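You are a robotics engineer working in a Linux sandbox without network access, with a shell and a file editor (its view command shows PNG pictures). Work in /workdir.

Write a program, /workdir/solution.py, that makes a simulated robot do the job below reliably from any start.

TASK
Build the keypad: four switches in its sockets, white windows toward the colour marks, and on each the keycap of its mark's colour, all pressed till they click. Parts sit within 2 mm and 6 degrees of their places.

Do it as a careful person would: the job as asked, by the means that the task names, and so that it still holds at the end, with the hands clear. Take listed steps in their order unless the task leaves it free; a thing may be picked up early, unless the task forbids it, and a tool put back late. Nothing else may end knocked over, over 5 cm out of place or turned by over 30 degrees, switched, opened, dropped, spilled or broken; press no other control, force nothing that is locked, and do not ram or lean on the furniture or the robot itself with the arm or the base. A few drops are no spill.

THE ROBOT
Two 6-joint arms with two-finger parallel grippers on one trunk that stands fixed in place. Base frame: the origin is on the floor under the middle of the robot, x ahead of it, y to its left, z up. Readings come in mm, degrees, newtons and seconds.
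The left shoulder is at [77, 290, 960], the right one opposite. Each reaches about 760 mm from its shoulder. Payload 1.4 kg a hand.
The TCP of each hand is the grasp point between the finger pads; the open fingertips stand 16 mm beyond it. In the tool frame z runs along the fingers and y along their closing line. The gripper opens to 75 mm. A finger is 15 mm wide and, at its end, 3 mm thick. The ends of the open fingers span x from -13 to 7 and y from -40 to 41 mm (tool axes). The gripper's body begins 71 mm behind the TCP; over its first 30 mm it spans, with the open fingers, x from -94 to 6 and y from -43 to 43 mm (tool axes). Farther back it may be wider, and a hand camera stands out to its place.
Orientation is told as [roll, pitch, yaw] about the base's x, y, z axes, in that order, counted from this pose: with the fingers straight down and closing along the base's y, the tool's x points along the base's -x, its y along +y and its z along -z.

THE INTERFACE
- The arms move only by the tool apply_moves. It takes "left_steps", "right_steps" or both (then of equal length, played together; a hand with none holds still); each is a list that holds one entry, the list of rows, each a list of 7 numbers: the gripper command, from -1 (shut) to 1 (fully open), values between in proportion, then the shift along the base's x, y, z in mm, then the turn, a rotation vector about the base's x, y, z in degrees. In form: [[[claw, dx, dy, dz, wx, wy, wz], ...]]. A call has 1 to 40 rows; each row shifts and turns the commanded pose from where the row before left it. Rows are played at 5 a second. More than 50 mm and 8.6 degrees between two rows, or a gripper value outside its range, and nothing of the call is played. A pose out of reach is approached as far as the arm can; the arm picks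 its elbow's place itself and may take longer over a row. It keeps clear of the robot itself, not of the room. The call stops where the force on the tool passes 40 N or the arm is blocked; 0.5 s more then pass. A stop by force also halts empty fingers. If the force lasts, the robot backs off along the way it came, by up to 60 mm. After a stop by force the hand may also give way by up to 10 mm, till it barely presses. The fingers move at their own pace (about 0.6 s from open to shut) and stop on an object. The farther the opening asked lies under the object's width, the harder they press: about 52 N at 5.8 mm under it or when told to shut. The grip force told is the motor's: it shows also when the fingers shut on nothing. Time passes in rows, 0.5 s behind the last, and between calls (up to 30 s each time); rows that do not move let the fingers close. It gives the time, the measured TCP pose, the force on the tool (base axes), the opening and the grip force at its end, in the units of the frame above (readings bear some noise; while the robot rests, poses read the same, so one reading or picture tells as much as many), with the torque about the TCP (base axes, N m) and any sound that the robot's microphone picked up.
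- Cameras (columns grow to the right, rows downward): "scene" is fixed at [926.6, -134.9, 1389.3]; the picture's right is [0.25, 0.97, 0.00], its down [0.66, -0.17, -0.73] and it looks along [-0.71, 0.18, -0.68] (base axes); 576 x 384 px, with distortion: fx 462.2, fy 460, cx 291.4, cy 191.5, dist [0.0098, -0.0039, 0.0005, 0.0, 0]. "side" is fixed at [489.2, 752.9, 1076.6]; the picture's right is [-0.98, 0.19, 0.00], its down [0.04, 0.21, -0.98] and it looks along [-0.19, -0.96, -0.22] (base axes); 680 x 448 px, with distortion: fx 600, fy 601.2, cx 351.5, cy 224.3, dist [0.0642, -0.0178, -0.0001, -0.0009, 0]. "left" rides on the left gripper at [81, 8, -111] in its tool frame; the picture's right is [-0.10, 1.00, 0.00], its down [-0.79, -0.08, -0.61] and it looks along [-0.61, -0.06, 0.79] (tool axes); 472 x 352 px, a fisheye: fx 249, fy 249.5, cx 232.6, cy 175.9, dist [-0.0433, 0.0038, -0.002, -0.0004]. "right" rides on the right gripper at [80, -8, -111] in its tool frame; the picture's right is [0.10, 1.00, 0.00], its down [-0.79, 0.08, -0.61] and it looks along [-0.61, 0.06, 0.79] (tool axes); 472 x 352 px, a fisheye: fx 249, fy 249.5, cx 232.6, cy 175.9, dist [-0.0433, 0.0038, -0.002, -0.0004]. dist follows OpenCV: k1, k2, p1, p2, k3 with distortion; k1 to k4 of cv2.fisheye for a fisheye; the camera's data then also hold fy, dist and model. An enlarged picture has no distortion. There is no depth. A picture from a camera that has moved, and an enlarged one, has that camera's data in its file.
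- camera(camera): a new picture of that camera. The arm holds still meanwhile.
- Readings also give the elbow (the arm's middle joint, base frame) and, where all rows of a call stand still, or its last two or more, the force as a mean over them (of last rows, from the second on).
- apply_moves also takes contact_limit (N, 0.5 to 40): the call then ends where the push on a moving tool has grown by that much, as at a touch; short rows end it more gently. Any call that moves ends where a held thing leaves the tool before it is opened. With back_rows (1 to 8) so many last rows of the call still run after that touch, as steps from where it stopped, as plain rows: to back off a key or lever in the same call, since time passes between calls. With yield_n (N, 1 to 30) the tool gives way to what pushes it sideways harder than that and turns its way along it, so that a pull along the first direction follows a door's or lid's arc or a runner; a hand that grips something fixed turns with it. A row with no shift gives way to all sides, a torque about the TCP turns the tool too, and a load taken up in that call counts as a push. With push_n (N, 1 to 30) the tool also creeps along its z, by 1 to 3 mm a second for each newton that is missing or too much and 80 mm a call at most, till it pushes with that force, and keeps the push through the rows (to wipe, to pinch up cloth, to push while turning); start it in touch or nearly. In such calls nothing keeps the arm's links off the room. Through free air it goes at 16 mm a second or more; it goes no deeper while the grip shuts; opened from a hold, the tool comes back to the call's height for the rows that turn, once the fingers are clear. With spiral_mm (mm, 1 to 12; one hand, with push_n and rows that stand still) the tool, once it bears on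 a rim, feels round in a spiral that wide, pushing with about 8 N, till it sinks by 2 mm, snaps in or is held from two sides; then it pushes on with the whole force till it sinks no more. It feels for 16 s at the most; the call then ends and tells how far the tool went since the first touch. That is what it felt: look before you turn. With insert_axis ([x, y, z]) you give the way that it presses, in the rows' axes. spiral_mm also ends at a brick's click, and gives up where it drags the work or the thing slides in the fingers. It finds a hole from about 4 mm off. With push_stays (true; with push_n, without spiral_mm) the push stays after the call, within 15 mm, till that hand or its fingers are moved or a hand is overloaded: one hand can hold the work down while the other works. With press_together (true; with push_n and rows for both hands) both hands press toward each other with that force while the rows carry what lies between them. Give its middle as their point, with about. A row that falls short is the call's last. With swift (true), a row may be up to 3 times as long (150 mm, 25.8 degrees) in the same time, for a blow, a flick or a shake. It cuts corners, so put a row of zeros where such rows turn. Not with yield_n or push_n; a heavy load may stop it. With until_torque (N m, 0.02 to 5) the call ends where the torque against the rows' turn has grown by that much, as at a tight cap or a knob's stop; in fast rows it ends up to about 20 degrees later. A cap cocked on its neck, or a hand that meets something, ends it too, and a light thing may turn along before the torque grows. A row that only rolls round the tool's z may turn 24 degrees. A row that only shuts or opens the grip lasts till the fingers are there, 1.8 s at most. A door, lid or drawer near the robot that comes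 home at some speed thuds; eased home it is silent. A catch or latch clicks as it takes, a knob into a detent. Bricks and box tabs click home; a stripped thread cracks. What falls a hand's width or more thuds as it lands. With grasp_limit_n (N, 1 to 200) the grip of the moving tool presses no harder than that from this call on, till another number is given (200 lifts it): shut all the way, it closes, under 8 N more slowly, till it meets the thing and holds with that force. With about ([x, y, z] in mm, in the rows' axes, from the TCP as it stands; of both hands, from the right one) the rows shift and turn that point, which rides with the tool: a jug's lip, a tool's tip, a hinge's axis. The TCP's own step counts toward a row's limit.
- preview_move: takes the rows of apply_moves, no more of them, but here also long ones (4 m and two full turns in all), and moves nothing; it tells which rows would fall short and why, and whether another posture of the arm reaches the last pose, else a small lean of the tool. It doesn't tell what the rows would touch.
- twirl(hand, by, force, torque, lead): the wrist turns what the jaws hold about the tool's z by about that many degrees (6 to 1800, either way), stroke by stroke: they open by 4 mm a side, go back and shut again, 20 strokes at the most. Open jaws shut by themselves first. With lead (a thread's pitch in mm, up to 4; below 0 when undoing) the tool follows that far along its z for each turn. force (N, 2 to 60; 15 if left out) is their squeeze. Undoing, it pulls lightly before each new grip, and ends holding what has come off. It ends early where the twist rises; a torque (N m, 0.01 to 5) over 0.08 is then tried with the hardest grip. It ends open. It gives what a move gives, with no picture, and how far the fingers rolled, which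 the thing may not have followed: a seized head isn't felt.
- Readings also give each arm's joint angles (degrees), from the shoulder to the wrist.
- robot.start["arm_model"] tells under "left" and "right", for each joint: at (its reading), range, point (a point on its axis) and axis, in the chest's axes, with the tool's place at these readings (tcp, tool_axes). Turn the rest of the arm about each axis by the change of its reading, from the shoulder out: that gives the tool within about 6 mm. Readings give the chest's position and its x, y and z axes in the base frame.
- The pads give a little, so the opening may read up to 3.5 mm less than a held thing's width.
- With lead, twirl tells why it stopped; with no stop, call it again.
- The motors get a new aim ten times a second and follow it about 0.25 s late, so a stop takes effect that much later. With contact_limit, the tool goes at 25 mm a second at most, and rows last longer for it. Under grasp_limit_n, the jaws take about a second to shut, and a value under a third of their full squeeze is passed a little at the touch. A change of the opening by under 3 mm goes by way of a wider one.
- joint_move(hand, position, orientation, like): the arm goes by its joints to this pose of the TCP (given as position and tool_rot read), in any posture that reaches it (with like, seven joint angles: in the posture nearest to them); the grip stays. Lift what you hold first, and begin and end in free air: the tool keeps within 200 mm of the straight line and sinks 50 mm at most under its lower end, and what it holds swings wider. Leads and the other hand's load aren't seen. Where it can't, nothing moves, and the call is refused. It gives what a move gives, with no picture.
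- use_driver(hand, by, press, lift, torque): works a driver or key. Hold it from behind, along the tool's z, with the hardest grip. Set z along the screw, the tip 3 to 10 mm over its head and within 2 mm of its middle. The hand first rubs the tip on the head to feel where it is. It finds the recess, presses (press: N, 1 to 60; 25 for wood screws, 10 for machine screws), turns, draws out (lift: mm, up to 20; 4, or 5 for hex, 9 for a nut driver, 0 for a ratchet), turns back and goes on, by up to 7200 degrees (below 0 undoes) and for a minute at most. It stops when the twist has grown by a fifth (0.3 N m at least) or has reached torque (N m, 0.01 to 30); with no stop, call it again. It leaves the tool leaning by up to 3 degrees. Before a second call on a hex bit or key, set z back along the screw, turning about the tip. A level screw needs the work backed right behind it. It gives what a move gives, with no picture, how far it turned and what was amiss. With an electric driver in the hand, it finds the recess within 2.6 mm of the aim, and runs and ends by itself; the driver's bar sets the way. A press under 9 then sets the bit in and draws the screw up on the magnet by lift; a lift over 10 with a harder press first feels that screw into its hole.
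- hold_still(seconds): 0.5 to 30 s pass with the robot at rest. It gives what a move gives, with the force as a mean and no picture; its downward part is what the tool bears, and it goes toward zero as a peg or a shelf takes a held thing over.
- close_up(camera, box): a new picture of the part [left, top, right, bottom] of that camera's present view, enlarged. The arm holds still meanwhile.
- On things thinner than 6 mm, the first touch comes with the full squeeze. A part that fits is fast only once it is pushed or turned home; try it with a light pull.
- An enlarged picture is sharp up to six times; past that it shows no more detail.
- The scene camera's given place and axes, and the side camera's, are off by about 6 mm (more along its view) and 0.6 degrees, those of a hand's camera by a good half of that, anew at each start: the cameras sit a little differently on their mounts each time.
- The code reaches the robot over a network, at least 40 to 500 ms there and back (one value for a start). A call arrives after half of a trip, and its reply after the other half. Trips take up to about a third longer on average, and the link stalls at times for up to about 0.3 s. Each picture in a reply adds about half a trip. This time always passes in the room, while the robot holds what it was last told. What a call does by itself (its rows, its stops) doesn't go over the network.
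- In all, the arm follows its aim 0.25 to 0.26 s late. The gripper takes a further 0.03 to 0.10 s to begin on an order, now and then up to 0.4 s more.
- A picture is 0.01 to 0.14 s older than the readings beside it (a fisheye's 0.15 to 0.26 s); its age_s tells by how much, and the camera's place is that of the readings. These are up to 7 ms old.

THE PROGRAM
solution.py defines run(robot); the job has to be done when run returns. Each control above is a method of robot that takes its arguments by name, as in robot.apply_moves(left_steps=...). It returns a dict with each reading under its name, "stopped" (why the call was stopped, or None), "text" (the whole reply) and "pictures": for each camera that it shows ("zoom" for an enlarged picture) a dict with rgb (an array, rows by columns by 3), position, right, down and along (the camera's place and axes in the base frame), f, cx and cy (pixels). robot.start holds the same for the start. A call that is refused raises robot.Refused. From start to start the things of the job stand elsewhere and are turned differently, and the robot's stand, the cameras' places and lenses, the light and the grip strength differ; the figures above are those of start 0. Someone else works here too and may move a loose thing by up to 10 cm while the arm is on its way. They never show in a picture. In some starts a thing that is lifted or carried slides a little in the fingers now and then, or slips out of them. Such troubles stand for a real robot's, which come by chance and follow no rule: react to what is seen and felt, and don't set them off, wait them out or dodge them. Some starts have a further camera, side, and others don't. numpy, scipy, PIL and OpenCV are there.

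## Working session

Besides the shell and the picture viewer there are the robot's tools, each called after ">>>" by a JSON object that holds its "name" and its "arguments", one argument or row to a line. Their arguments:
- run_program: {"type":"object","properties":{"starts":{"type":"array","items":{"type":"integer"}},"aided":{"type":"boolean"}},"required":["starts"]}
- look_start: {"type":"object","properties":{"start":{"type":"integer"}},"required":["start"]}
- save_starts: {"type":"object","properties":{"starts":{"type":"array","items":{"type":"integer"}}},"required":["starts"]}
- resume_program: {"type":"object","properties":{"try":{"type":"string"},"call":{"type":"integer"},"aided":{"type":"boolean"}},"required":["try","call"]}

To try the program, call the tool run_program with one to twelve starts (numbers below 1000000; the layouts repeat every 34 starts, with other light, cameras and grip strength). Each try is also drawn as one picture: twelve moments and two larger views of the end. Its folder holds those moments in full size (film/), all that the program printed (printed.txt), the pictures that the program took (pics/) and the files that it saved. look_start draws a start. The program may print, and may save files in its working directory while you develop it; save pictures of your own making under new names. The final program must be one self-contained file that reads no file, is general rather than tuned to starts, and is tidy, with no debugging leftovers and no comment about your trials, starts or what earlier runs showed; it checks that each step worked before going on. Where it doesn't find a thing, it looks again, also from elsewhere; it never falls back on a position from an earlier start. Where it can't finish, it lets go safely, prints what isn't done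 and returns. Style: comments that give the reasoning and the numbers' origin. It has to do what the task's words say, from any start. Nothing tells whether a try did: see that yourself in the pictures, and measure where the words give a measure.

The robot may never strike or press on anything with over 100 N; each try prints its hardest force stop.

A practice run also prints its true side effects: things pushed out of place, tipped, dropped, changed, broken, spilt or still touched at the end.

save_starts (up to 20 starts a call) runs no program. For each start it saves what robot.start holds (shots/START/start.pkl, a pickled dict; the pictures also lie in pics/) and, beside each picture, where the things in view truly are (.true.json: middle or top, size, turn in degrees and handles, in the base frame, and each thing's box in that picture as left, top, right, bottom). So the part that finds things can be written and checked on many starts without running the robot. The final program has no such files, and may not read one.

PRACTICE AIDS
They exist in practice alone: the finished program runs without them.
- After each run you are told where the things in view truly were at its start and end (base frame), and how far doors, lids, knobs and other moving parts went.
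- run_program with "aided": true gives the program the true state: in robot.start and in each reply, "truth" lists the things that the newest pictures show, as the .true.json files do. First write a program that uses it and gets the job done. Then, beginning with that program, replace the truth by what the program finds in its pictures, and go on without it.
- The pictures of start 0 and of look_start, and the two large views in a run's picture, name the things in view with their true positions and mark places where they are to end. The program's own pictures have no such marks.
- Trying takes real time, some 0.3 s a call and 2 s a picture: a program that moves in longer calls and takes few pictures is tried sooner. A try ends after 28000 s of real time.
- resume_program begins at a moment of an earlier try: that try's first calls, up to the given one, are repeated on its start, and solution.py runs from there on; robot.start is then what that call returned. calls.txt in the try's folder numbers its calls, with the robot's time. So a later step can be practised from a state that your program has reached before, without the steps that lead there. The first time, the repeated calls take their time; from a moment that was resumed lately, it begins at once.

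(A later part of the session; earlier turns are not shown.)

```bash
cd /workdir; cat src/4_arm.py
```

```text
# ------------------------------------------------------------------------------------- arms

class Kinematics:
    """One arm's six joints, from robot.start["arm_model"]."""

    # From the same model: where the wrist's two last axes cross in the hand's frame, the links
    # from the base axis outward, and the elbow's reading when the arm is straight.
    WRIST = np.array([44.2, 0, 182.2])
    SHOULDER_OUT, UPPER_ARM, FOREARM, WRIST_LINK, STRAIGHT = 20, 263.9, 252.2, 74, 13.74

    def __init__(self, start, name):
        model, chest = start["arm_model"][name], np.array(start["chest position"])
        moving = [0, 1, 3, 4, 5, 6]  # the third reading belongs to no joint
        self.side = 1 if name == "left" else -1
        self.rest, self.limits = np.array(model["at"])[moving], np.array(model["range"])[moving]
        self.points, self.axes = np.array(model["point"])[moving] + chest, np.array(model["axis"])[moving]
        self.foot = np.r_[self.points[0, :2], self.points[1, 2]]
        tool = shift(*(model["tcp"] + chest))
        tool[:3, :3] = Rotation.from_matrix(np.transpose(model["tool_axes"])).as_matrix()
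        self.rest_pose = tool @ inv(TOOL_IN_HAND)

    def chain(self, angles):
        """The joints' axes, points on them, and the hand's pose at these joint angles."""
        pose, axes, points = np.eye(4), [], []
        for axis, point, angle in zip(self.axes, self.points, angles - self.rest):
            axes.append(pose[:3, :3] @ axis)
            points.append(apply(pose, [point])[0])
            pose = pose @ shift(*point) @ turn(*axis * angle) @ shift(*-point)
        return np.array(axes), np.array(points), pose @ self.rest_pose

    def angles(self, poses):
        """Joint angles, elbow up, for a pose or a stack of poses; the arm is straight for those too far."""
        x, y, z = np.moveaxis(poses[..., :3, :3] @ self.WRIST + place(poses) - self.foot, -1, 0)
        azimuth = np.arctan2(y, x)
        cos, sin = np.cos(azimuth)[..., None], np.sin(azimuth)[..., None]
        out = cos * poses[..., 0, :3] + sin * poses[..., 1, :3]
        across = cos * poses[..., 1, :3] - sin * poses[..., 0, :3]
        up = poses[..., 2, :3]
        lean, sway = np.arctan2(-out[..., 2], up[..., 2]), np.arcsin(np.clip(-across[..., 2], -1, 1))
        roll = np.arctan2(np.cos(sway) * across[..., 0] + np.sin(sway) * (np.cos(lean) * up[..., 0] - np.sin(lean) * out[..., 0]),
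                          np.cos(lean) * out[..., 0] + np.sin(lean) * up[..., 0])
        radius = np.hypot(x, y) - self.SHOULDER_OUT - self.WRIST_LINK * np.sin(lean)
        height = z + self.WRIST_LINK * np.cos(lean)
        a, b, span = self.UPPER_ARM, self.FOREARM, np.hypot(radius, height)
        bend = np.arccos(np.clip((span ** 2 - a * a - b * b) / (2 * a * b), -1, 1))
        shoulder = np.degrees(np.arctan2(radius, height) - np.arctan2(b * np.sin(bend), a + b * np.cos(bend)))
        elbow = np.degrees(bend) + self.STRAIGHT
        return np.stack([-self.side * np.degrees(azimuth), shoulder, elbow, 180 - np.degrees(lean) - shoulder - elbow,
                         90 + self.side * np.degrees(sway), self.side * np.degrees(roll)], -1)

    def margin(self, poses):
        """Degrees left to the nearest joint limit. A nearly straight elbow counts as one."""
        angles = self.angles(poses)
        room = np.minimum(angles - self.limits[:, 0], self.limits[:, 1] - angles).min(-1)
        return np.minimum(room, (angles[..., 2] - self.STRAIGHT - 14) / 2)

    def error_slopes(self, pose):
        """How the hand's true pose (a step for nudge) changes with each term of Calibration."""
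        axes, points, _ = self.chain(self.angles(pose))
        # Rough masses (kg) with their places, each borne by the joints up to the given one.
        masses = [(1.2, points[1:3].mean(0), 1), (0.9, points[2:4].mean(0), 2), (0.4, points[4], 3),
                  (0.9, apply(pose, [[35, 0, 116]])[0], 5)]
        torques = np.array([sum(axes[j] @ np.cross(at - points[j], [0, 0, -9.81e-3 * kg])
                                for kg, at, last in masses if j <= last) for j in range(6)])

        def about(axes, points):
            return np.c_[np.radians(np.cross(axes, place(pose) - points)), axes]

        joints = about(axes, points)
        return np.vstack([joints, (joints * torques[:, None])[1:5], about(np.eye(3)[:2], points[0]),
                          np.eye(3, 6), np.kron(np.eye(2), pose[:3, :3].T)]).T


class Calibration:
    """A Kalman filter for how far the hands truly lie from their readings, fed by views of the case.

    Each arm has 21 terms: 6 joint offsets, 4 joints' sag (degrees per N m), its base's tilt (2) and
    shift (3), and a shift and turn of the hand (6). The last 4 terms are the case's x, y, z and heading.
    Means and spreads were fitted to views of the case from many postures.
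    """

    MEAN = [0] * 6 + [0.01, 0.14, 0.38, 0.65] + [0, -0.66, 0, 0, -2.5] + [0] * 6
    SPREAD = [0.7, 0.7, 0.7, 2, 1.2, 2.5] + [0.08, 0.12, 0.25, 0.3] + [0.6, 0.6, 5, 2.5, 2] + [0.5] * 3 + [0.35] * 3
    NOISE = [0.8, 0.8, 0.6, 0.25, 0.25, 0.2]  # what these terms leave unexplained in one view
    TERMS = {"left": slice(0, 21), "right": slice(21, 42)}
    FIRST_HEIGHT = 750  # a work bench's usual height; the first views of the case put it right

    def __init__(self):
        self.state = np.r_[self.MEAN, self.MEAN, 0, 0, self.FIRST_HEIGHT + CASE_HEIGHT, 0]
        self.spread = np.diag(np.r_[self.SPREAD, self.SPREAD, 500, 500, 15, 180] ** 2)

    @property
    def table(self):
        return self.state[-2] - CASE_HEIGHT

    def error(self, arm, reading):
        return arm.joints.error_slopes(reading) @ self.state[self.TERMS[arm.name]]

    def loosen_case(self, millimetres):
        """The case may have slid or turned on the table."""
        self.spread[[-4, -3, -1], [-4, -3, -1]] += millimetres ** 2

    def learn(self, arm, seen):
        """Take in a Fit of the case, made with the hand's pose as believed so far."""
        case = shift(*self.state[-4:-1]) @ turn(z=self.state[-1])
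        surprise = gap(case, seen.pose)
        surprise[3:] = *gap(turn(z=heading(seen.pose)), seen.pose)[3:5], (heading(seen.pose) - self.state[-1] + 180) % 360 - 180
        hand = arm.joints.error_slopes(arm.reading)
        lever = np.radians(np.cross(hand[3:].T, place(seen.pose) - place(arm.pose))).T
        slopes = np.zeros((6, len(self.state)))
        slopes[:, self.TERMS[arm.name]] = -np.vstack([hand[:3] + lever, hand[3:]])
        slopes[[0, 1, 2, 5], [-4, -3, -2, -1]] = 1
        noise = np.diag(np.square(self.NOISE)) + seen.spread
        if surprise @ inv(slopes @ self.spread @ slopes.T + noise) @ surprise > 30:  # far beyond chance for 6 numbers
            self.loosen_case(100)
        gain = self.spread @ slopes.T @ inv(slopes @ self.spread @ slopes.T + noise)
        self.state += gain @ surprise
        self.spread -= gain @ slopes @ self.spread


class Arm:
    """Moves one hand and takes its pictures. `reading` is the hand's pose as read, `pose` as believed."""

    # The hand's lowest corners at any pitch: fingertips, gripper body and camera.
    CORNERS = np.array([(x, side * y, z) for x, y, z in ((-5, 9, 0), (6, 9, 0), (94, 43, 87), (-100, 25, 116))
                        for side in (1, -1)])
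    CRUISE = 50  # over the table: clears the finished keypad (34 mm) with a switch hanging from the fingers
    GRIP = 40    # newtons: the pads then sink past a switch's flange onto its walls, which squares it

    def __init__(self, robot, name, calibration, sounds):
        self.robot, self.name, self.calibration, self.sounds = robot, name, calibration, sounds
        self.joints = Kinematics(robot.start, name)
        self.lens = robot.start["pictures"][name]
        self.tint = TABLE_TINT
        self.claw = 1.0
        self.mishaps = []      # poses at which something went wrong
        self.mount_share = 0   # how well the fingertips were made out when the mount was measured
        self.take(robot.start)
        camera = shift(*self.lens["position"])
        camera[:3, :3] = Rotation.from_matrix(np.transpose([self.lens[key] for key in ("right", "down", "along")])).as_matrix()
        self.mount = inv(self.reading) @ camera

    def listen(self, reply):
        """A latch snaps as it takes, and pops as it lets go."""
        self.sounds.update(word for word in ("snap", "pop") if word in str(reply.get("heard")))
        return reply

    def take(self, reply):
        self.reply = self.listen(reply)
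        self.opening = reply[self.name + "_opening"]
        self.force = np.array(reply[self.name + "_ft_force"])
        self.reading = shift(*reply[self.name + "_position"])
        self.reading[:3, :3] = Rotation.from_euler("xyz", reply[self.name + "_tool_rot"], degrees=True).as_matrix()
        self.reading = self.reading @ shift(z=-16)

    @property
    def pose(self):
        return nudge(self.reading, self.calibration.error(self, self.reading))

    def reading_for(self, pose):
        reading = pose
        for _ in range(3):
            reading = nudge(pose, -self.calibration.error(self, reading))
        return reading

    def play(self, readings, stride=30, rest=1, **options):
        """Run through poses, given as readings and counted from the present one."""
        rows, tool = [], self.reading @ TOOL_IN_HAND
        for reading in readings:
            step = gap(tool, reading @ TOOL_IN_HAND)
            count = int(np.ceil(max(norm(step[:3]) / stride, norm(step[3:]) / 8, 1)))
            rows += [[self.claw, *map(float, step / count)]] * count
            tool = reading @ TOOL_IN_HAND
        rows += [[self.claw, 0, 0, 0, 0, 0, 0]] * rest
        for first in range(0, len(rows), 40):
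            self.take(self.robot.apply_moves(**{self.name + "_steps": [rows[first:first + 40]]}, **options))
            if self.reply["stopped"]:
                raise Setback(f"the {self.name} arm stopped: {self.reply['stopped']}")

    def set_opening(self, millimetres):
        self.claw = min(1.0, millimetres / 37.5 - 1)
        self.play([], rest=3 if millimetres else 6, grasp_limit_n=self.GRIP)

    def holds(self, kind):
        return kind.width - 4 < self.opening < kind.width + 1  # the pads give by up to 3.5 mm

    def stroke(self, pose):
        """A short, slow, straight move, and time to come to rest for a picture.

        The joints stick and slip: a stroke ends about 0.5 mm off by chance, and trimming
        that by tiny steps makes it worse. So corrections are only made along with a stroke.
        """
        self.play([self.reading_for(pose)], stride=3, rest=3)

    def rise(self, millimetres, stride=6, rest=1):
        """Shift the aim straight up or down. In touch, each mm of it presses with about 1 N."""
        self.play([shift(z=millimetres) @ self.reading], stride, rest)

    def travel(self, pose):
        """Go up, across and down. The hand turns as its joints do, so the wrist never winds the wrong way."""
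        floor = self.calibration.table + self.CRUISE
        ends = np.array([self.reading_for(shift(z=max(0, floor - self.lowest(end))) @ end) for end in (self.pose, pose)])
        first, last = self.joints.angles(ends)
        path = []
        for angles in np.linspace(first, last, int(abs(last - first).max() / 6) + 3)[1:-1]:
            while self.lowest(self.joints.chain(angles)[2]) < self.lowest(ends).min() - 2:
                angles += [0, -0.3, 0, 0.3 * (angles[3] < 85), 0, 0]  # raise the shoulder, keep the hand's lean
            path.append(self.joints.chain(angles)[2])
        # A straight line stays over the table, where a part that slips out can be had again.
        straight = np.array(path)
        place(straight)[:] = np.linspace(*place(ends), len(path) + 2)[1:-1]
        if self.joints.margin(straight).min() > 0 and self.lowest(straight).min() > self.lowest(ends).min() - 5:
            path = list(straight)
        self.play([ends[0], *path, ends[1]], stride=20)
        goal = self.reading_for(pose)
        self.play([goal], stride=6, rest=3)
        if norm(place(goal) - place(self.reading)) > 8:
            raise Setback(f"the {self.name} arm fell short of where it was sent")

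    def park(self):
        self.travel(shift(290, 320 * self.joints.side, self.calibration.table + 210))

    def lowest(self, poses):
        return apply(poses, self.CORNERS)[..., 2].min(-1)

    def strain(self, poses):
        """A cost that grows near the joints' limits, and is infinite past them or at the robot's own stand."""
        margin = self.joints.margin(poses)
        fit = (margin > 2) & (apply(poses, self.CORNERS)[..., 0].min(-1) > 150)
        return np.where(fit, np.maximum(0, 12 - margin) / 4, np.inf)

    def viewpoint(self, target, distance, swing=0):
        """The easiest pose with the target in full view, from about that far and from that far round; or None."""
        bearing = np.degrees(np.arctan2(*(target - self.joints.foot)[1::-1]))
        choices = np.array(list(product(range(-90, 91, 15), range(-5, 41, 5), (1, 1.15, 1.3, 1.6, 2))))
        sight = np.array([0.34, 0, -0.94])  # 20 degrees off the fingers' line; they hide what lies past 32
        poses = np.array([shift(*target) @ turn(z=bearing + yaw) @ turn(y=-pitch)
                          @ shift(*-place(self.mount) - sight * distance * far) for yaw, pitch, far in choices])
        yaw, pitch, far = choices.T
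        costs = self.strain(poses) + ((yaw - swing) / 30) ** 2 + ((pitch - 5) / 20) ** 2 + 6 * (far - 1)
        costs[self.lowest(poses) < self.calibration.table + self.CRUISE - 5] = np.inf
        return poses[costs.argmin()] if np.isfinite(costs.min()) else None

    def look(self, points):
        """An enlarged picture that takes in these points, as far as the camera sees them."""
        lens, pose = self.lens, self.pose
        local = apply(inv(pose @ self.mount), points)
        matrix = np.array([[lens["f"], 0, lens["cx"]], [0, lens["fy"], lens["cy"]], [0, 0, 1]])
        rays = local[None, :, :2] / np.maximum(local[:, 2:], 1)
        pixels = cv2.fisheye.distortPoints(rays, matrix, np.array(lens["dist"], float))[0]
        size = np.array(lens["rgb"].shape[1::-1])
        low, high = np.clip(pixels.min(0), 0, size), np.clip(pixels.max(0), 0, size)
        half = np.clip((high - low).max() / 2, size[0] / 12, size[1] / 2)  # past six times nothing is gained
        middle = np.clip((low + high) / 2, half, size - half)
        box = [int(round(edge)) for edge in (*(middle - half), *(middle + half))]
        data = self.listen(self.robot.close_up(camera=self.name, box=box))["pictures"]["zoom"]
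        return Picture(data, pose @ self.mount, placed(finger_shape(self.opening), pose), self.tint)

    def find_fingertips(self):
        """Measure where the camera truly sits on the hand, by the open fingertips before the table."""
        fingers, pose = finger_shape(self.opening), self.pose
        half = self.opening / 2 + 11
        picture = self.look(apply(pose, [[-6, -half, -6], [-6, half, -6], [-6, 0, 22]]))
        picture.fingers = []
        sight = place(pose) - place(picture.pose)  # the mount is least sure along this line
        starts = picture.slide(fingers, [shift(*sight * share) @ pose for share in np.linspace(-0.06, 0.06, 7)], 7)
        seen = max((picture.fit(fingers, pose, [5, 5, 5, 0.3, 0.3, 0.3], start=start) for _, start in starts[:4]),
                   key=lambda fit: fit.share)
        if seen.share > max(0.7, self.mount_share):
            self.mount, self.mount_share = inv(seen.pose) @ picture.pose, seen.share
```

```bash
cd /workdir; cat src/5_bench.py src/6_plan.py; cat dev/trace.py dev/sm.py dev/fin.py
```

```text
# ------------------------------------------------------------------------------------ bench

SURE, LIKELY = 1.3, 0.88  # merits, see Bench.identify


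def disc(radius, hole=-1):
    """A kernel that averages over a disc or a ring; radii in cells."""
    distance = np.hypot(*np.mgrid[-int(radius):int(radius) + 1, -int(radius):int(radius) + 1])
    kernel = ((distance <= radius) & (distance > hole)).astype(np.float32)
    return kernel / kernel.sum()


class Bench:
    """What is known to lie on the table, and a map of where it is bare."""

    CORNER, CELL, CELLS = np.array([140, -340]), 2, (320, 400)  # the map spans all that the arms reach

    def __init__(self, calibration):
        self.calibration = calibration
        self.case, self.marks, self.case_solids = None, None, []
        self.seated = []  # parts that are home, with poses in the case's frame
        self.loose = []
        self.decoys = []  # places that looked like a part from afar, but not from close by
        self.footholds = []  # places where something has lain: the table is convex, so it spans them
        self.grid = self.CORNER + self.CELL * np.moveaxis(np.indices(self.CELLS), 0, -1)
        self.bare, self.clutter, self.fresh = np.zeros((3, *self.CELLS), bool)

    def cells(self, points):
        index = np.round((points[..., :2] - self.CORNER) / self.CELL).astype(int)
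        return tuple(np.moveaxis(np.clip(index, 0, np.array(self.CELLS) - 1), -1, 0))

    def on_case(self, points, margin=0):
        local = (points[..., :2] - place(self.case)[:2]) @ self.case[:2, :2]
        return (abs(local) < np.array([50, 24]) + margin).all(-1)

    def keypad(self, without=None):
        """The case with all that is home in it, as solids in the case's frame."""
        return self.case_solids + [Solid(solid.colour, apply(part.pose, solid.points))
                                   for part in self.seated if part is not without for solid in part.kind.solids]

    def scene(self, without=None):
        things = [] if self.case is None else placed(self.keypad(without), self.case)
        return things + [pair for part in self.loose if part is not without for pair in placed(part.kind.solids, part.pose)]

    def from_above(self, picture, height):
        """The picture laid out on the map at a height over the table: pixels, colours, and what is in view."""
        points = np.dstack([self.grid, np.full(self.CELLS, self.calibration.table + height)])
        pixels = picture.project(points)
        sight = place(picture.pose) - points
        visible = picture.shows(pixels, 1) & (sight[..., 2] > 0.35 * norm(sight, axis=-1))  # not too grazing
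        visible[visible] = picture.cast(picture.fingers, pixels[visible]) < 0
        visible = cv2.erode(visible.astype(np.uint8), np.ones((3, 3))) > 0
        return pixels, colour_features(picture.sample(np.clip(pixels, -9, 2000))), visible

    @staticmethod
    def classify(features, visible):
        names = np.array([name for name in COLOURS if name not in ("socket", "finger")])
        misfits = np.array([mismatch(features, name) for name in names])
        return np.where(visible & (misfits.min(0) < 1.3), names[misfits.argmin(0)], "")

    def chart(self, picture):
        """Note where the picture shows bare table, and where things that are not part of the job."""
        pixels, features, visible = self.from_above(picture, 0)
        bare = visible & (norm(features[..., 1:], axis=-1) < 0.75) & (features[..., 0] > -2.6)  # its tint, even in shadow
        bare = cv2.morphologyEx(bare.astype(np.uint8), cv2.MORPH_CLOSE, np.ones((3, 3))) > 0  # specks are no obstacles
        known = np.zeros(self.CELLS, np.uint8)
        known[visible] = picture.cast(self.scene(), pixels[visible]) >= 0
        known = cv2.dilate(known, np.ones((5, 5))) > 0
        # Things hide the table behind them, so one look round's views add up; but they replace older ones.
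        self.bare = self.bare & (self.fresh | ~visible) | bare
        self.fresh |= visible
        self.clutter = (self.clutter | visible & ~known) & ~self.bare
        return bare, visible

    def heights(self, without):
        """A map of how high things stand. Other things' heights aren't known; 14 mm is a middling guess."""
        heights = 14.0 * self.clutter
        heights[self.on_case(self.grid, 1)] = CASE_HEIGHT
        for part in [Part(part.kind, self.case @ part.pose) for part in self.seated] + self.loose:
            if part is not without:
                near = norm(self.grid - place(part.pose)[:2], axis=-1) < 0.65 * part.kind.width
                top = apply(part.pose, part.kind.points)[:, 2].max() - self.calibration.table
                heights[near] = np.maximum(heights[near], top)
        return heights

    def free_spots(self, part):
        """Up to 20 places between the part and the case where it can be put down."""
        free = self.bare | (norm(self.grid - place(part.pose)[:2], axis=-1) < 24) & ~self.clutter
        room = cv2.distanceTransform((free & (self.heights(part) == 0)).astype(np.uint8), cv2.DIST_L2, 3) * self.CELL
        hull = cv2.convexHull(np.array(self.footholds, np.float32))
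        spots = np.array([spot for spot in self.grid[::10, ::10].reshape(-1, 2) if room[self.cells(spot)] > 20
                          and cv2.pointPolygonTest(hull, spot.astype(float).tolist(), False) >= 0]).reshape(-1, 2)
        detour = norm(spots - place(part.pose)[:2], axis=1) + norm(spots - place(self.case)[:2], axis=1)
        return spots[np.argsort(detour - 8 * np.minimum(room[self.cells(spots)], 36))[:20]]

    def spot_case(self, picture):
        """The likeliest pose of the case: a row of marks, one of each hue, parted by grey, with the sockets beside."""
        _, features, visible = self.from_above(picture, CASE_HEIGHT)
        labels = self.classify(features, visible)
        hues, grey, filled = ([cv2.blur(np.isin(labels, colours).astype(np.float32), (3, 3)) for colours in group]
                              for group in (HUES, [("case", "window", "table")], [("housing", "stem", *HUES)]))

        def row(shares, xs, y, rotation):
            return np.array([np.roll(shares, -np.round(rotation[:2, :2] @ [x, y] / self.CELL).astype(int), (0, 1)) for x in xs])

        best, pose = 0.15, None
        for angle in range(0, 360, 6):
            rotation = turn(z=angle)
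            scores = (np.min([row(hue, KEY_X, MARK_Y, rotation).max(0) for hue in hues], axis=0)
                      * row(filled[0], KEY_X, SOCKET_Y, rotation).mean(0)
                      * row(grey[0], (-41, -19, 0, 19, 41), MARK_Y, rotation).mean(0))
            if scores.max() > best:
                best = scores.max()
                pose = shift(*self.grid.reshape(-1, 2)[scores.argmax()], self.calibration.table + CASE_HEIGHT) @ rotation
        return pose

    def spot_parts(self, picture, kind):
        """Places where the picture shows a blot of a part's colour and size, the likeliest first."""
        pixels, features, visible = self.from_above(picture, 7)
        blots = np.isin(self.classify(features, visible), kind.colours)
        if blots.any():
            keypad = picture.labels(placed(self.keypad(), self.case), pixels[blots])
            blots[blots] = ~np.isin(keypad, kind.colours + ("socket",) * (kind is SWITCH))
        blots = blots.astype(np.float32)
        scores = cv2.filter2D(blots, -1, disc(8 / self.CELL)) - 2 * cv2.filter2D(blots, -1, disc(21 / self.CELL, 16 / self.CELL))
        places = []
        while scores.max() > 0.35 and len(places) < 10:
            places.append(self.grid.reshape(-1, 2)[scores.argmax()])
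            scores[norm(self.grid - places[-1], axis=-1) < 16] = 0
        return places

    def identify(self, picture, kind, spot, reach, without=None):
        """The best pose for a part of this kind near the spot, upright or not, and its merit.

        The merit counts outline and colours. A part in good light gets over SURE, one in the hand's
        shadow over LIKELY; dark clutter seen from afar can lie between the two.
        """
        floor = self.calibration.table + CASE_HEIGHT * self.on_case(spot)
        others = self.scene(without)
        best, pose = 0, None
        for tilts in (kind.rests[:1], kind.rests[1:]):
            tipped = tilts[0] > 0
            rotations = [turn(z=yaw) @ turn(y=angle) @ turn(z=side) for angle in tilts for side in kind.sides
                         for yaw in range(0, 360 if angle % 180 else 90, 15)]
            guesses = picture.slide(kind.solids, [kind.resting(*spot, floor, rotation) for rotation in rotations], reach, others)
            for _, guess in guesses[:10 if tipped else 4]:
                lean = 4 if tipped else 1
                seen = picture.fit(kind.solids, guess, [5, 5, 4, lean, lean, 8], others)
                # There are many more ways to lie tipped, so one of them fits by chance more easily.
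                merit = seen.share + 0.5 * picture.slide(kind.solids, [seen.pose], 0, others)[0][0] - 0.12 * tipped
                if seen.share > 0.58 and merit > best:
                    best, pose = merit, seen.pose
            if best > 1.45 and kind is SWITCH:  # plainly upright; a cap's outline is much the same on its back
                break
        return pose, best

# --------------------------------------------------------------------------------- planning
# The wrists turn by less than a circle and the table's far side is reached only with the
# fingers pitched outward. So not every part can go straight from where it lies to its seat:
# some are put down once, turned, and a switch that lies on its side is righted in steps.

PITCHES = (-26, 46)  # beyond these the gripper's body or the camera comes within 20 mm of the table
HOVER = 30           # the fingertips then pass well over the top of any part
SLACK = 10           # how much wider than the part the fingers open
EXTRA_STEP = 6       # the cost of putting a part down on the way, in the units of effort()


@dataclass
class Step:
    cost: float
    part: Part
    arm: Arm
    grasp: np.ndarray   # the hand's pose in the part's frame
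    target: np.ndarray  # where the part is to go
    seat: np.ndarray    # the same in the case's frame, or None for a place on the table


def pitch_of(poses):
    return np.degrees(np.arctan2(poses[..., 2, 0], poses[..., 2, 2]))


def fingertip(pitch, height, depth):
    """The pitched hand's pose with its lowest edge at that height, and the fingers' last mm of this depth centred."""
    rotation = turn(y=-pitch)
    corners = [(-6, 0, 32), (-6, 0, 1.6), (-4.6, 0, 0), (5, 0, 0), (7.8, 0, 1.6), (36, 0, 32)]  # as in finger_shape
    x, _, z = apply(rotation, np.linspace(corners[:-1], corners[1:], 60).reshape(-1, 3)).T
    end = x[z < z.min() + depth]
    return shift(x=-(end.min() + end.max()) / 2, z=height - z.min()) @ rotation


def grasps_for(part):
    """Grasps on two opposite sides; those far from upright serve only to right a part."""
    kind = part.kind
    upright = [fingertip(pitch, kind.tips, kind.waist - kind.tips) for pitch in range(PITCHES[0] + 1, PITCHES[1], 5)]
    lying = [shift(z=kind.middle) @ turn(y=-pitch) @ shift(z=-2 * (kind is SWITCH))
             for pitch in range(PITCHES[1] + 4, 360 + PITCHES[0], 5) if tilt(part.pose) > 15]
    return np.array([turn(z=side) @ grasp for side in (0, 90, 180, 270) for grasp in upright + lying])


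def effort(arm, hands, bench, heights=None, opening=0):
    """A cost for working at each of these hand poses: for strain, for pitch, and for what is in the fingers' way."""
    pitch = pitch_of(hands)
    costs = np.full(pitch.shape, np.inf)
    usable = (abs(hands[..., 2, 1]) < 0.2) & (pitch > PITCHES[0] - 2) & (pitch < PITCHES[1] + 2)
    hands, pitch = hands[usable], pitch[usable]
    cost = np.maximum(arm.strain(hands), arm.strain(shift(z=HOVER) @ hands)) + (pitch / np.where(pitch > 0, 30, 15)) ** 2
    for mishap in arm.mishaps:  # what has failed before is rather tried another way
        alike = (hands[:, :3, :3] * mishap[:3, :3]).sum((1, 2)) > 1 + 2 * np.cos(np.radians(12))
        cost += alike & (norm(place(hands)[:, :2] - place(mishap)[:2], axis=1) < 12)
    if heights is not None:
        probes = [(x, side * (opening / 2 + y), z) for z in (0, 6, 12, 20) for x in np.linspace(-6, 6 + z, 4)
                  for y in (1, 4.5 + 0.18 * z) for side in (1, -1)]
        body = [(x, y, z) for x, z in ((-95, 116), (-70, 110), (50, 87), (94, 87)) for y in (-25, 0, 25)]
        reachable = np.isfinite(cost)
        points = apply(hands[reachable], probes + body) - [0, 0, bench.calibration.table]
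        overlap = np.clip(heights[bench.cells(points)] - points[..., 2], 0, 6)
        cost[reachable] += overlap[:, :len(probes)].sum(1) / 6 + overlap[:, len(probes):].sum(1)
    costs[usable] = cost
    return costs


def stations(part, bench):
    """Poses in which the part could be put down on the table."""
    kind, up = part.kind, part.pose[2, :3]
    side = 90 * np.round(np.degrees(np.arctan2(up[1], -up[0])) / 90)  # turn(y=tilt) @ turn(z=side) lies as it does
    tilts = [angle for angle in kind.releases if angle < tilt(part.pose) + 10]
    rotations = [kind.resting(0, 0, bench.calibration.table, turn(z=yaw) @ turn(y=angle) @ turn(z=side))
                 for angle in tilts for yaw in range(0, 360, 15 if len(tilts) == 1 else 30)]
    return np.array([shift(*spot) @ rotation for spot in bench.free_spots(part) for rotation in rotations]).reshape(-1, 4, 4)


def resting_place(step, hold, bench):
    """The easiest place to put down a part that is in the hand; failing that, where it was taken from."""
    part, places = step.part, stations(step.part, bench)
    costs = effort(step.arm, places @ inv(hold), bench, bench.heights(part), part.kind.width + SLACK) + tilt(places) / 10
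    return places[costs.argmin()] if np.isfinite(costs).any() else part.pose @ step.grasp @ hold


def plan(part, keys, arms, bench):
    """The first step of the easiest way for the part into one of these keys, or None."""
    kind, grasps = part.kind, grasps_for(part)
    seats = np.array([shift(x, SOCKET_Y, kind.seat) @ turn(z=angle) for x in keys for angle in range(0, 360, 90 * len(kind.sides))])
    goals = bench.case @ seats
    heights = bench.heights(part)

    def efforts(poses, heights):  # indexed by pose, arm and grasp
        return np.stack([effort(arm, poses[:, None] @ grasps, bench, heights, kind.width + SLACK) for arm in arms], 1)

    # Seating is the finest work, so it counts most. Only across the row is there room for the fingers.
    across = abs((goals[:, None] @ grasps)[..., :3, 1] @ bench.case[:3, 1]) > 0.9
    finish = np.where(across[:, None], 2.5 * efforts(goals, None), np.inf)
    begin = efforts(part.pose[None], heights)[0]
    targets, arrive = goals, finish
    if (begin + finish).min() > EXTRA_STEP:
        between = stations(part, bench)
        touch = efforts(between, heights)
        targets = np.concatenate([goals, between])
        for _ in range(4 if len(between) else 0):  # each round allows one more put-down
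            onward = (touch + arrive.min(0)).min((1, 2))
            arrive = np.concatenate([finish, touch + onward[:, None, None] + EXTRA_STEP])
    costs = begin + arrive
    target, arm, grasp = np.unravel_index(costs.argmin(), costs.shape)
    if np.isfinite(costs.min()):
        return Step(costs.min(), part, arms[arm], grasps[grasp], targets[target], seats[target] if target < len(seats) else None)
    return None

def _wrap(cls,name,after=None,before=None):
    f=getattr(cls,name)
    def g(self,*a,**k):
        if before: before(self,*a,**k)
        r=f(self,*a,**k)
        if after: after(r,self,*a,**k)
        return r
    setattr(cls,name,g)
def _v(x): return ' '.join('%.1f'%v for v in x)
def _p(M): return '(%.0f %.0f %.1f h%.0f t%.0f)'%(*place(M),heading(M),tilt(M))
_fits=[]; _J=[None]; _pics=[]
_wrap(Job,'__init__',lambda r,j,robot:_J.__setitem__(0,j))
def _fit(r,p,solids,expected,slack,others=(),*a,**k): _fits.append((p,solids,r,others)); del _fits[:-30]
_wrap(Picture,'fit',_fit)
def _lk(r,a,points):
    j=_J[0]; b=j.bench
    _pics.append(dict(n=_N[0],arm=a.name,pose=a.pose,mount=a.mount,opening=a.opening,tint=a.tint,hold=j.hold,case=b.case,table=j.calibration.table,
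      part=j.step and (j.step.part.kind.name,j.step.part.pose),seat=j.step and j.step.seat,seated=[(p.kind.name,p.pose) for p in b.seated],loose=[(p.kind.name,p.pose) for p in b.loose]))
_wrap(Arm,'look',_lk)
def _best(tag,n=1,pose=None):
    F=[f for f in _fits if f[0] is _fits[-1][0]] if _fits else []
    if pose is not None: F=[f for f in F if np.allclose(f[2].pose,pose,atol=1e-4)] or F
    if not F: return -1
    p,so,r,oth=F[-1]
    overlay(p,[(so,r.pose)],tag,oth)
    return r.share
_c=[None]; _m={}
_wrap(Arm,'find_fingertips',lambda r,a:dbg('fingertips',a.name,'%.2f'%max(f[2].share for f in _fits[-4:]),_v(gap(_m[a.name],a.mount))),lambda a:_m.setdefault(a.name,a.mount))
_wrap(Bench,'spot_case',lambda r,b,p:dbg('spot_case',r is not None and _p(r)))
def _idb(*a,**k): _fits.clear()
_wrap(Bench,'identify',lambda r,b,p,kind,spot,*a:dbg('identify',kind.name,_v(spot),r[0] is not None and _p(r[0]),'%.2f'%_best('id',pose=r[0]),'merit %.2f'%r[1]),_idb)
def _scb(j,arm,reach,key=None): _c[0]=j.bench.case
def _sc(r,j,arm,reach,key=None):
    s=_best('case')
    if reach or s<.75: dbg('case',arm.name,'%.2f'%s,_v(gap(_c[0],j.bench.case)))
_wrap(Job,'see_case',_sc,_scb)
def _spb(j,arm,part,reach,**k): _c[0]=part.pose
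_wrap(Job,'see_part',lambda r,j,arm,part,reach,**k:dbg(' part','%.2f'%_best('part',pose=part.pose),_v(gap(_c[0],part.pose)),'| miss',_v(gap(arm.pose,part.pose@j.step.grasp)[:3])),_spb)
def _shb(j,p,o=(),**k): _c[0]=j.hold
def _sh(r,j,p,o=(),**k):
    s=j.step; r=s.arm.pose@j.hold; e=gap(s.target if s.seat is None else j.bench.case@s.seat,r); R=j.bench.case[:3,:3]
    dbg(' held','%.2f'%_best('held',pose=r),_v(gap(_c[0],j.hold)),'| at',_v(np.r_[e[:3]@R,e[3:]@R]) if norm(e[:2])<15 else '','F%.0f'%s.arm.force[2])
_wrap(Job,'see_held',_sh,_shb)
def _ns(r,j):
    H=r.part.pose@r.grasp; H2=r.target@r.grasp
    dbg('STEP',r.part.kind.name,_p(r.part.pose),r.arm.name,'pitch %.0f>%.0f'%(pitch_of(H),pitch_of(H2)),'table' if r.seat is None else 'key%.0f'%(r.seat[0,3]/19.05+1.5),_p(r.target),'cost %.1f'%r.cost,'t%.0f'%r.arm.reply['clock'])
_wrap(Job,'next_step',_ns)
_wrap(Arm,'set_opening',lambda r,a,mm:mm==0 and a.opening>3 and dbg(' grip',a.opening))
def _seat(tag):
    j=_J[0]; F=[f for f in _fits if f[0] is _fits[-1][0]]; part,seat=_I[0]; R=j.bench.case[:3,:3]; e=gap(j.bench.case@seat,F[-1][2].pose)
    dbg(' seat',part.kind.name,tag,'%.2f'%_best('seat'),_v(np.r_[e[:3]@R,e[3:]@R]),j.out[0].name,'p%.0f'%pitch_of(j.out[0].pose))
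_I=[None]
_wrap(Job,'inspect',lambda r,j,part,seat,latched:_seat('clicked' if latched else 'open'),lambda j,part,seat,latched:_I.__setitem__(0,(part,seat)))
_wrap(Job,'straighten',None,lambda j,*a:(_seat('twisted'),dbg('STRAIGHTEN')))
_wrap(Job,'check',None,lambda j:dbg('CHECK'))
_wrap(Job,'examine',lambda r,j,kind,pose:dbg('EXAMINE',kind.name,_p(pose),r is not None and _p(r)))
_T=[]
_wrap(Job,'push',lambda r,j,arm,hand,n,**k:dbg(' push F%.0f'%max(f for f,p in _T),'drift %.1f'%max(norm((p-_T[1][1])[:2]) for f,p in _T[1:-1]),'steps',len(_T)-3),lambda *a,**k:_T.clear())
_wrap(Arm,'take',lambda r,a,reply:_T.append((a.force[2],place(a.reading))))
def _prs(r,j): dbg('SEATED',j.step.part.kind.name,'Fmax %.0f'%_F[0]); _F[0]=0
_wrap(Job,'press',_prs)
_F=[0]
def _tk(r,a,reply): _F[0]=max(_F[0],a.force[2])
_wrap(Arm,'take',_tk)
def _sb(s,m): Exception.__init__(s,m); dbg('SETBACK',m,'%.2f'%_best('fail'))
Setback.__init__=_sb
_run=run
def run(robot):
    r=Rec(robot); t0=time.time()
    try: _run(r)
    except Exception: dbg(traceback.format_exc()); print('CRASH')
    finally:
        r.save(); pickle.dump(_pics,open('looks.pkl','wb')); dbg('END',[k.name for k,_ in _J[0].wanted()],'cpu %.0f real %.0f'%(time.process_time(),time.time()-t0))
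"""sm.py run: summary of traced runs"""
import sys,glob,re,pickle,numpy as np
for d in sorted(glob.glob('/workdir/runs/%s*'%sys.argv[1]),key=lambda d:(d.split('/')[-1][:3],int(d.split('start')[-1]))):
    T=open(d+'/dbg.txt').read().splitlines(); s=''; 
    for l in T:
        if ' STEP ' in l: s+=' '+l.split()[2][0].upper()+('t' if ' table ' in l else '')+('r' if ' right ' in l else ''); n=0
        elif ' held ' in l and re.search(r'at \S+ \S+ (\S+)',l) and l.split('| at ')[1].count(' ')>3 and s and 't' not in s.split()[-1]:
            z=float(l.split('| at ')[1].split()[2])
            if z<(6 if s.split()[-1][0]=='S' else 4.8) : s+='.'
        elif 'SETBACK' in l: s+='!'
        elif 'SEATED' in l: s+='+'
    print(d.split('/')[-1],s,'|',T[-1].split('END')[-1],'ids %d'%sum('identify' in l for l in T))
    G={}
    for l in T:
        if re.search('SETBACK|STOP|Traceback|Error',l) or 'HEARD' in l and 'snap' not in l:
            n,m=l.split('] ',1); m=re.sub(r' -?[\d.]+$','',m).replace('SETBACK ','').replace('the ','')[:90]; G.setdefault(m,[]).append(n[1:])
    for m,n in G.items(): print('     ',m,','.join(n[:8]),'x%d'%len(n) if len(n)>8 else '')
"""fin.py run: true end state from the last truth (aided runs)"""
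import sys,glob,pickle,numpy as np
def final(d):
    R=pickle.load(open(d+'/rec.pkl','rb'))['calls']; T={}
    for n,k,x in R:
        if x.get('truth') and n=='close_up' and any(t['name']=='keypad case' for t in x['truth']): T=x['truth']
    if not T: return ''
    c=[t for t in T if t['name']=='keypad case'][0]; a=np.radians(c['yaw']+180); o=[]
    for t in T:
        if ('keycap' in t['name'] or t['name']=='key switch') and 765<t['centre'][2]<790:
            v=np.array(t['centre'][:2])-c['centre'][:2]; x,y=v@[np.cos(a),np.sin(a)],v@[-np.sin(a),np.cos(a)]; m=360 if 'switch' in t['name'] else 90
            o.append((t['name'][0]!='k',x,'%s%d:%d%s'%(t['name'][0],round(x/19.05+1.5),t['centre'][2]-769-10*(m==90),('/%+d'%((t['yaw']-c['yaw']+m/2)%m-m/2)).replace('/+0',''))))
    return ' '.join(s for *_,s in sorted(o))
if __name__=='__main__':
    for d in sorted(glob.glob('/workdir/runs/%s*'%sys.argv[1])): print(d.split('/')[-1],final(d))
```

>>> {"name": "run_program", "arguments": {
  "starts": [4,2,17,7,0],
  "aided": true
}}

```text
start 4: the program ran to its end; ended at 1515 s after 734 calls; force stops 0; side effects: none; picture: runs/021_start4/film.png
truly, at the start (base frame, mm): keypad case middle [488.0, 37.0, 759.0], turned -111.0 degrees; key switch middle [409.0, 120.0, 759.0], turned -91.0 degrees; key switch middle [579.0, 186.0, 759.0], turned 110.0 degrees; key switch middle [563.0, 1.0, 759.0], turned 10.0 degrees; key switch middle [605.0, 154.0, 759.0], turned 152.0 degrees; green keycap middle [536.0, 205.0, 755.0], turned -35.0 degrees; red keycap middle [438.0, 209.0, 755.0], turned 146.0 degrees; blue keycap middle [650.0, 104.0, 755.0], turned -24.0 degrees; yellow keycap middle [419.0, 271.0, 755.0], turned 76.0 degrees;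 red circuit board middle [520.0, 350.0, 753.0], turned -45.0 degrees; switch holder middle [536.0, 105.0, 754.0], turned -45.0 degrees; antistatic brush middle [581.0, 265.0, 758.0], turned -37.0 degrees
truly, at the end (base frame, mm): keypad case middle [490.0, 37.0, 759.0], turned -112.0 degrees; key switch middle [493.0, 26.0, 769.0], turned -112.0 degrees; key switch middle [507.0, 61.0, 769.0], turned -112.0 degrees; key switch middle [486.0, 8.0, 769.0], turned -112.0 degrees; key switch middle [500.0, 43.0, 769.0], turned -112.0 degrees; green keycap middle [507.0, 61.0, 779.0], turned -114.0 degrees; red keycap middle [500.0, 43.0, 779.0], turned 158.0 degrees; blue keycap middle [493.0, 26.0, 779.0], turned -112.0 degrees; yellow keycap middle [486.0, 8.0, 779.0], turned 68.0 degrees; red circuit board middle [520.0, 350.0, 753.0], turned -45.0 degrees; pair of tweezers middle [269.0, 625.0, 755.0], turned -89.0 degrees; tweezer leg middle [275.0, 613.0, 755.0], turned to -0.0 degrees (shut 0.0, open 4.0); antistatic brush middle [581.0, 265.0, 758.0], turned -37.0 degrees; switch holder middle [536.0, 105.0, 754.0], turned -45.0 degrees; inner frame middle [308.0, 672.0, 757.0], turned -78.0 degrees; test key middle [573.0, 540.0, 768.0], slid to -0.0 (shut 0.0, open 2.0)
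truly, parts that move: heat key slides from 0 (shut) to 2 (open) mm: -0 at the start, -0 to -0 on the way, -0 at the end; top pedestal drawer slides from 0 (shut) to 455 (open) mm: 0 at the start, 0 to 0 on the way, 0 at the end; tweezer leg turns from 0 (shut) to 4 (open) degrees: -0 at the start, -0 to -0 on the way, -0 at the end; swivel cap turns from 0 (shut) to 360 (open) degrees: -0 at the start, -0 to -0 on the way, -0 at the end; test key slides from 0 (shut) to 2 (open) mm: -0 at the start, -0 to -0 on the way, -0 at the end
Setback: the switch does not go in
Setback: the switch has shifted in the fingers too far to be seated
Setback: the switch has shifted in the fingers too far to be seated
Setback: the switch has shifted in the fingers too far to be seated
Setback: the switch is not where it was
All four switches and keycaps are home.

start 2: the program ran to its end; ended at 819 s after 467 calls; force stops 0; side effects: none; picture: runs/021_start2/film.png
truly, at the start (base frame, mm): keypad case middle [464.0, 18.0, 759.0], turned -37.0 degrees; key switch middle [382.0, 62.0, 759.0], turned -154.0 degrees; key switch middle [632.0, 55.0, 759.0], turned -176.0 degrees; key switch middle [378.0, 200.0, 759.0], turned -86.0 degrees; key switch middle [442.0, 139.0, 758.0], turned -70.0 degrees; green keycap middle [559.0, 111.0, 755.0], turned -135.0 degrees; red keycap middle [376.0, 111.0, 755.0], turned 170.0 degrees; blue keycap middle [303.0, 109.0, 755.0], turned -50.0 degrees; yellow keycap middle [422.0, 213.0, 755.0], turned 175.0 degrees; red circuit board middle [484.0, 315.0, 753.0], turned -45.0 degrees; antistatic brush middle [546.0, 229.0, 758.0], turned -37.0 degrees; switch holder middle [501.0, 69.0, 754.0], turned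 -45.0 degrees; test key middle [538.0, 504.0, 768.0], slid to -0.0 (shut 0.0, open 2.0); parts tray middle [648.0, 146.0, 758.0], turned -45.0 degrees; tweezer leg middle [240.0, 578.0, 755.0], turned to -0.0 degrees (shut 0.0, open 4.0); pair of tweezers middle [234.0, 589.0, 755.0], turned -89.0 degrees
truly, at the end (base frame, mm): keypad case middle [465.0, 18.0, 759.0], turned -38.0 degrees; key switch middle [447.0, 41.0, 769.0], turned -37.0 degrees; key switch middle [477.0, 18.0, 769.0], turned -37.0 degrees; key switch middle [462.0, 29.0, 769.0], turned -38.0 degrees; key switch middle [492.0, 6.0, 769.0], turned -37.0 degrees; green keycap middle [447.0, 41.0, 779.0], turned -127.0 degrees; red keycap middle [462.0, 29.0, 779.0], turned -128.0 degrees; blue keycap middle [477.0, 18.0, 779.0], turned 52.0 degrees; yellow keycap middle [492.0, 6.0, 779.0], turned -128.0 degrees; red circuit board middle [484.0, 315.0, 753.0], turned -45.0 degrees; tweezer leg middle [240.0, 578.0, 755.0], turned to -0.0 degrees (shut 0.0, open 4.0); pair of tweezers middle [234.0, 589.0, 755.0], turned -89.0 degrees; antistatic brush middle [546.0, 229.0, 758.0], turned -37.0 degrees; test key middle [538.0, 504.0, 768.0], slid to -0.0 (shut 0.0, open 2.0); inner frame middle [273.0, 636.0, 757.0], turned -78.0 degrees; switch holder middle [501.0, 69.0, 754.0], turned -45.0 degrees
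truly, parts that move: test key slides from 0 (shut) to 2 (open) mm: -0 at the start, -0 to -0 on the way, -0 at the end; tweezer leg turns from 0 (shut) to 4 (open) degrees: -0 at the start, -0 to -0 on the way, -0 at the end; heat key slides from 0 (shut) to 2 (open) mm: -0 at the start, -0 to -0 on the way, -0 at the end; top pedestal drawer slides from 0 (shut) to 455 (open) mm: 0 at the start, 0 to 0 on the way, 0 at the end
All four switches and keycaps are home.

start 17: the program ran to its end; ended at 904 s after 436 calls; force stops 0; side effects: none; picture: runs/021_start17/film.png
truly, at the start (base frame, mm): keypad case middle [575.0, 37.0, 759.0], turned 72.0 degrees; key switch middle [413.0, -27.0, 759.0], turned -50.0 degrees; key switch middle [509.0, -58.0, 759.0], turned -69.0 degrees; key switch middle [354.0, 8.0, 759.0], turned 34.0 degrees; key switch middle [464.0, 49.0, 759.0], turned -22.0 degrees; green keycap middle [434.0, 83.0, 755.0], turned 166.0 degrees; red keycap middle [320.0, -43.0, 755.0], turned 170.0 degrees; blue keycap middle [277.0, -63.0, 755.0], turned 22.0 degrees; yellow keycap middle [462.0, -107.0, 755.0], turned 55.0 degrees; switch holder middle [423.0, -76.0, 754.0], turned -135.0 degrees; parts tray middle [500.0, -224.0, 758.0], turned -135.0 degrees; antistatic brush middle [583.0, -122.0, 758.0], turned -127.0 degrees; heat key middle [568.0, -262.0, 770.0], slid to -0.0 (shut 0.0, open 2.0)
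truly, at the end (base frame, mm): keypad case middle [575.0, 37.0, 759.0], turned 72.0 degrees; key switch middle [572.0, 49.0, 769.0], turned 72.0 degrees; key switch middle [577.0, 67.0, 769.0], turned 72.0 degrees; key switch middle [560.0, 12.0, 769.0], turned 72.0 degrees; key switch middle [566.0, 30.0, 769.0], turned 72.0 degrees; green keycap middle [560.0, 12.0, 779.0], turned -108.0 degrees; red keycap middle [320.0, -43.0, 755.0], turned 170.0 degrees; blue keycap middle [572.0, 49.0, 779.0], turned -16.0 degrees; yellow keycap middle [462.0, -107.0, 755.0], turned 55.0 degrees; parts tray middle [500.0, -224.0, 758.0], turned -135.0 degrees; heat key middle [568.0, -262.0, 770.0], slid to -0.0 (shut 0.0, open 2.0); switch holder middle [423.0, -76.0, 754.0], turned -135.0 degrees; antistatic brush middle [583.0, -122.0, 758.0], turned -127.0 degrees; screen warmer middle [681.0, -256.0, 761.0], turned -135.0 degrees
truly, parts that move: heat key slides from 0 (shut) to 2 (open) mm: -0 at the start, -0 to -0 on the way, -0 at the end; top pedestal drawer slides from 0 (shut) to 455 (open) mm: 0 at the start, 0 to 0 on the way, 0 at the end
Setback: the switch is not where it was
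Setback: the switch is not where it was
Setback: the fingers do not get round the switch
Setback: the switch has shifted in the fingers too far to be seated
Setback: the right arm fell short of where it was sent
Setback: the right arm fell short of where it was sent
Setback: the right arm fell short of where it was sent
Setback: the right arm fell short of where it was sent
Setback: the right arm fell short of where it was sent
Setback: the right arm fell short of where it was sent
Setback: the right arm fell short of where it was sent
Setback: the right arm fell short of where it was sent
Setback: the right arm fell short of where it was sent
Setback: the right arm fell short of where it was sent
Setback: the right arm fell short of where it was sent
Setback: the right arm fell short of where it was sent
Setback: the right arm fell short of where it was sent
Setback: the right arm fell short of where it was sent
Not seated: yellow keycap, red keycap

start 7: the program ran to its end; ended at 673 s after 401 calls; force stops 0; side effects: none; picture: runs/021_start7/film.png
truly, at the start (base frame, mm): keypad case middle [342.0, 40.0, 759.0], turned 41.0 degrees; key switch middle [492.0, 132.0, 759.0], turned 164.0 degrees; key switch middle [534.0, 71.0, 759.0], turned 61.0 degrees; key switch middle [496.0, 58.0, 759.0], turned -121.0 degrees; key switch middle [435.0, 151.0, 759.0], turned -144.0 degrees; green keycap middle [470.0, -103.0, 755.0], turned -100.0 degrees; red keycap middle [463.0, -23.0, 755.0], turned -26.0 degrees; blue keycap middle [411.0, -10.0, 755.0], turned -24.0 degrees; yellow keycap middle [456.0, 99.0, 755.0], turned -52.0 degrees; red circuit board middle [449.0, 279.0, 753.0], turned -45.0 degrees; switch holder middle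 [465.0, 34.0, 754.0], turned -45.0 degrees; antistatic brush middle [510.0, 194.0, 758.0], turned -37.0 degrees; parts tray middle [613.0, 111.0, 758.0], turned -45.0 degrees; heat key middle [651.0, 179.0, 770.0], slid to -0.0 (shut 0.0, open 2.0); test key middle [503.0, 469.0, 768.0], slid to -0.0 (shut 0.0, open 2.0); screen warmer middle [645.0, 292.0, 761.0], turned -45.0 degrees
truly, at the end (base frame, mm): keypad case middle [341.0, 40.0, 759.0], turned 41.0 degrees; key switch middle [344.0, 52.0, 769.0], turned 41.0 degrees; key switch middle [315.0, 27.0, 769.0], turned 41.0 degrees; key switch middle [358.0, 64.0, 769.0], turned 41.0 degrees; key switch middle [329.0, 39.0, 769.0], turned 41.0 degrees; green keycap middle [315.0, 27.0, 779.0], turned -49.0 degrees; red keycap middle [329.0, 39.0, 779.0], turned 41.0 degrees; blue keycap middle [344.0, 52.0, 779.0], turned 42.0 degrees; yellow keycap middle [358.0, 64.0, 779.0], turned -50.0 degrees; red circuit board middle [449.0, 279.0, 753.0], turned -45.0 degrees; test key middle [503.0, 469.0, 768.0], slid to -0.0 (shut 0.0, open 2.0); tweezer leg middle [205.0, 542.0, 755.0], turned to -0.0 degrees (shut 0.0, open 4.0); pair of tweezers middle [198.0, 554.0, 755.0], turned -89.0 degrees; antistatic brush middle [510.0, 194.0, 758.0], turned -37.0 degrees; battery tester middle [503.0, 503.0, 759.0], turned -45.0 degrees; inner frame middle [238.0, 601.0, 757.0], turned -78.0 degrees
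truly, parts that move: heat key slides from 0 (shut) to 2 (open) mm: -0 at the start, -0 to -0 on the way, -0 at the end; test key slides from 0 (shut) to 2 (open) mm: -0 at the start, -0 to -0 on the way, -0 at the end; top pedestal drawer slides from 0 (shut) to 455 (open) mm: 0 at the start, 0 to 0 on the way, 0 at the end; tweezer leg turns from 0 (shut) to 4 (open) degrees: -0 at the start, -0 to -0 on the way, -0 at the end
All four switches and keycaps are home.

start 0: the program ran to its end; ended at 820 s after 473 calls; force stops 0; side effects: none; picture: runs/021_start0/film.png
truly, at the start (base frame, mm): keypad case middle [431.0, -49.0, 759.0], turned -171.0 degrees; key switch middle [364.0, 72.0, 759.0], turned -176.0 degrees; key switch middle [386.0, 152.0, 759.0], turned -45.0 degrees; key switch middle [312.0, 76.0, 759.0], turned 81.0 degrees; key switch middle [380.0, 22.0, 759.0], turned -78.0 degrees; green keycap middle [542.0, 68.0, 755.0], turned 109.0 degrees; red keycap middle [589.0, 19.0, 755.0], turned -73.0 degrees; blue keycap middle [555.0, -88.0, 755.0], turned 15.0 degrees; yellow keycap middle [492.0, -146.0, 755.0], turned 140.0 degrees; red circuit board middle [484.0, 244.0, 753.0], turned -45.0 degrees; switch holder middle [501.0, -1.0, 754.0], turned -45.0 degrees; antistatic brush middle [546.0, 159.0, 758.0], turned -37.0 degrees; parts tray middle [648.0, 76.0, 758.0], turned -45.0 degrees; test key middle [538.0, 434.0, 768.0], slid to -0.0 (shut 0.0, open 2.0); heat key middle [687.0, 144.0, 770.0], slid to -0.0 (shut 0.0, open 2.0); tweezer leg middle [240.0, 507.0, 755.0], turned to -0.0 degrees (shut 0.0, open 4.0)
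truly, at the end (base frame, mm): keypad case middle [432.0, -51.0, 759.0], turned -171.0 degrees; key switch middle [443.0, -56.0, 769.0], turned -171.0 degrees; key switch middle [462.0, -53.0, 769.0], turned -171.0 degrees; key switch middle [424.0, -59.0, 769.0], turned -171.0 degrees; key switch middle [405.0, -62.0, 769.0], turned -171.0 degrees; green keycap middle [462.0, -53.0, 779.0], turned -173.0 degrees; red keycap middle [443.0, -56.0, 779.0], turned 9.0 degrees; blue keycap middle [424.0, -59.0, 779.0], turned 11.0 degrees; yellow keycap middle [405.0, -62.0, 779.0], turned -171.0 degrees; tweezer leg middle [240.0, 507.0, 755.0], turned to -0.0 degrees (shut 0.0, open 4.0); pair of tweezers middle [234.0, 519.0, 755.0], turned -89.0 degrees; red circuit board middle [484.0, 244.0, 753.0], turned -45.0 degrees; inner frame middle [273.0, 566.0, 757.0], turned -78.0 degrees; test key middle [538.0, 434.0, 768.0], slid to -0.0 (shut 0.0, open 2.0); swivel cap middle [233.0, 586.0, 758.0], turned to -0.0 degrees (shut 0.0, open 360.0); battery tester middle [539.0, 468.0, 759.0], turned -45.0 degrees
truly, parts that move: test key slides from 0 (shut) to 2 (open) mm: -0 at the start, -0 to -0 on the way, -0 at the end; heat key slides from 0 (shut) to 2 (open) mm: -0 at the start, -0 to -0 on the way, -0 at the end; tweezer leg turns from 0 (shut) to 4 (open) degrees: -0 at the start, -0 to -0 on the way, -0 at the end; top pedestal drawer slides from 0 (shut) to 455 (open) mm: 0 at the start, 0 to 0 on the way, 0 at the end; swivel cap turns from 0 (shut) to 360 (open) degrees: -0 at the start, -0 to -0 on the way, -0 at the end
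All four switches and keycaps are home.
```

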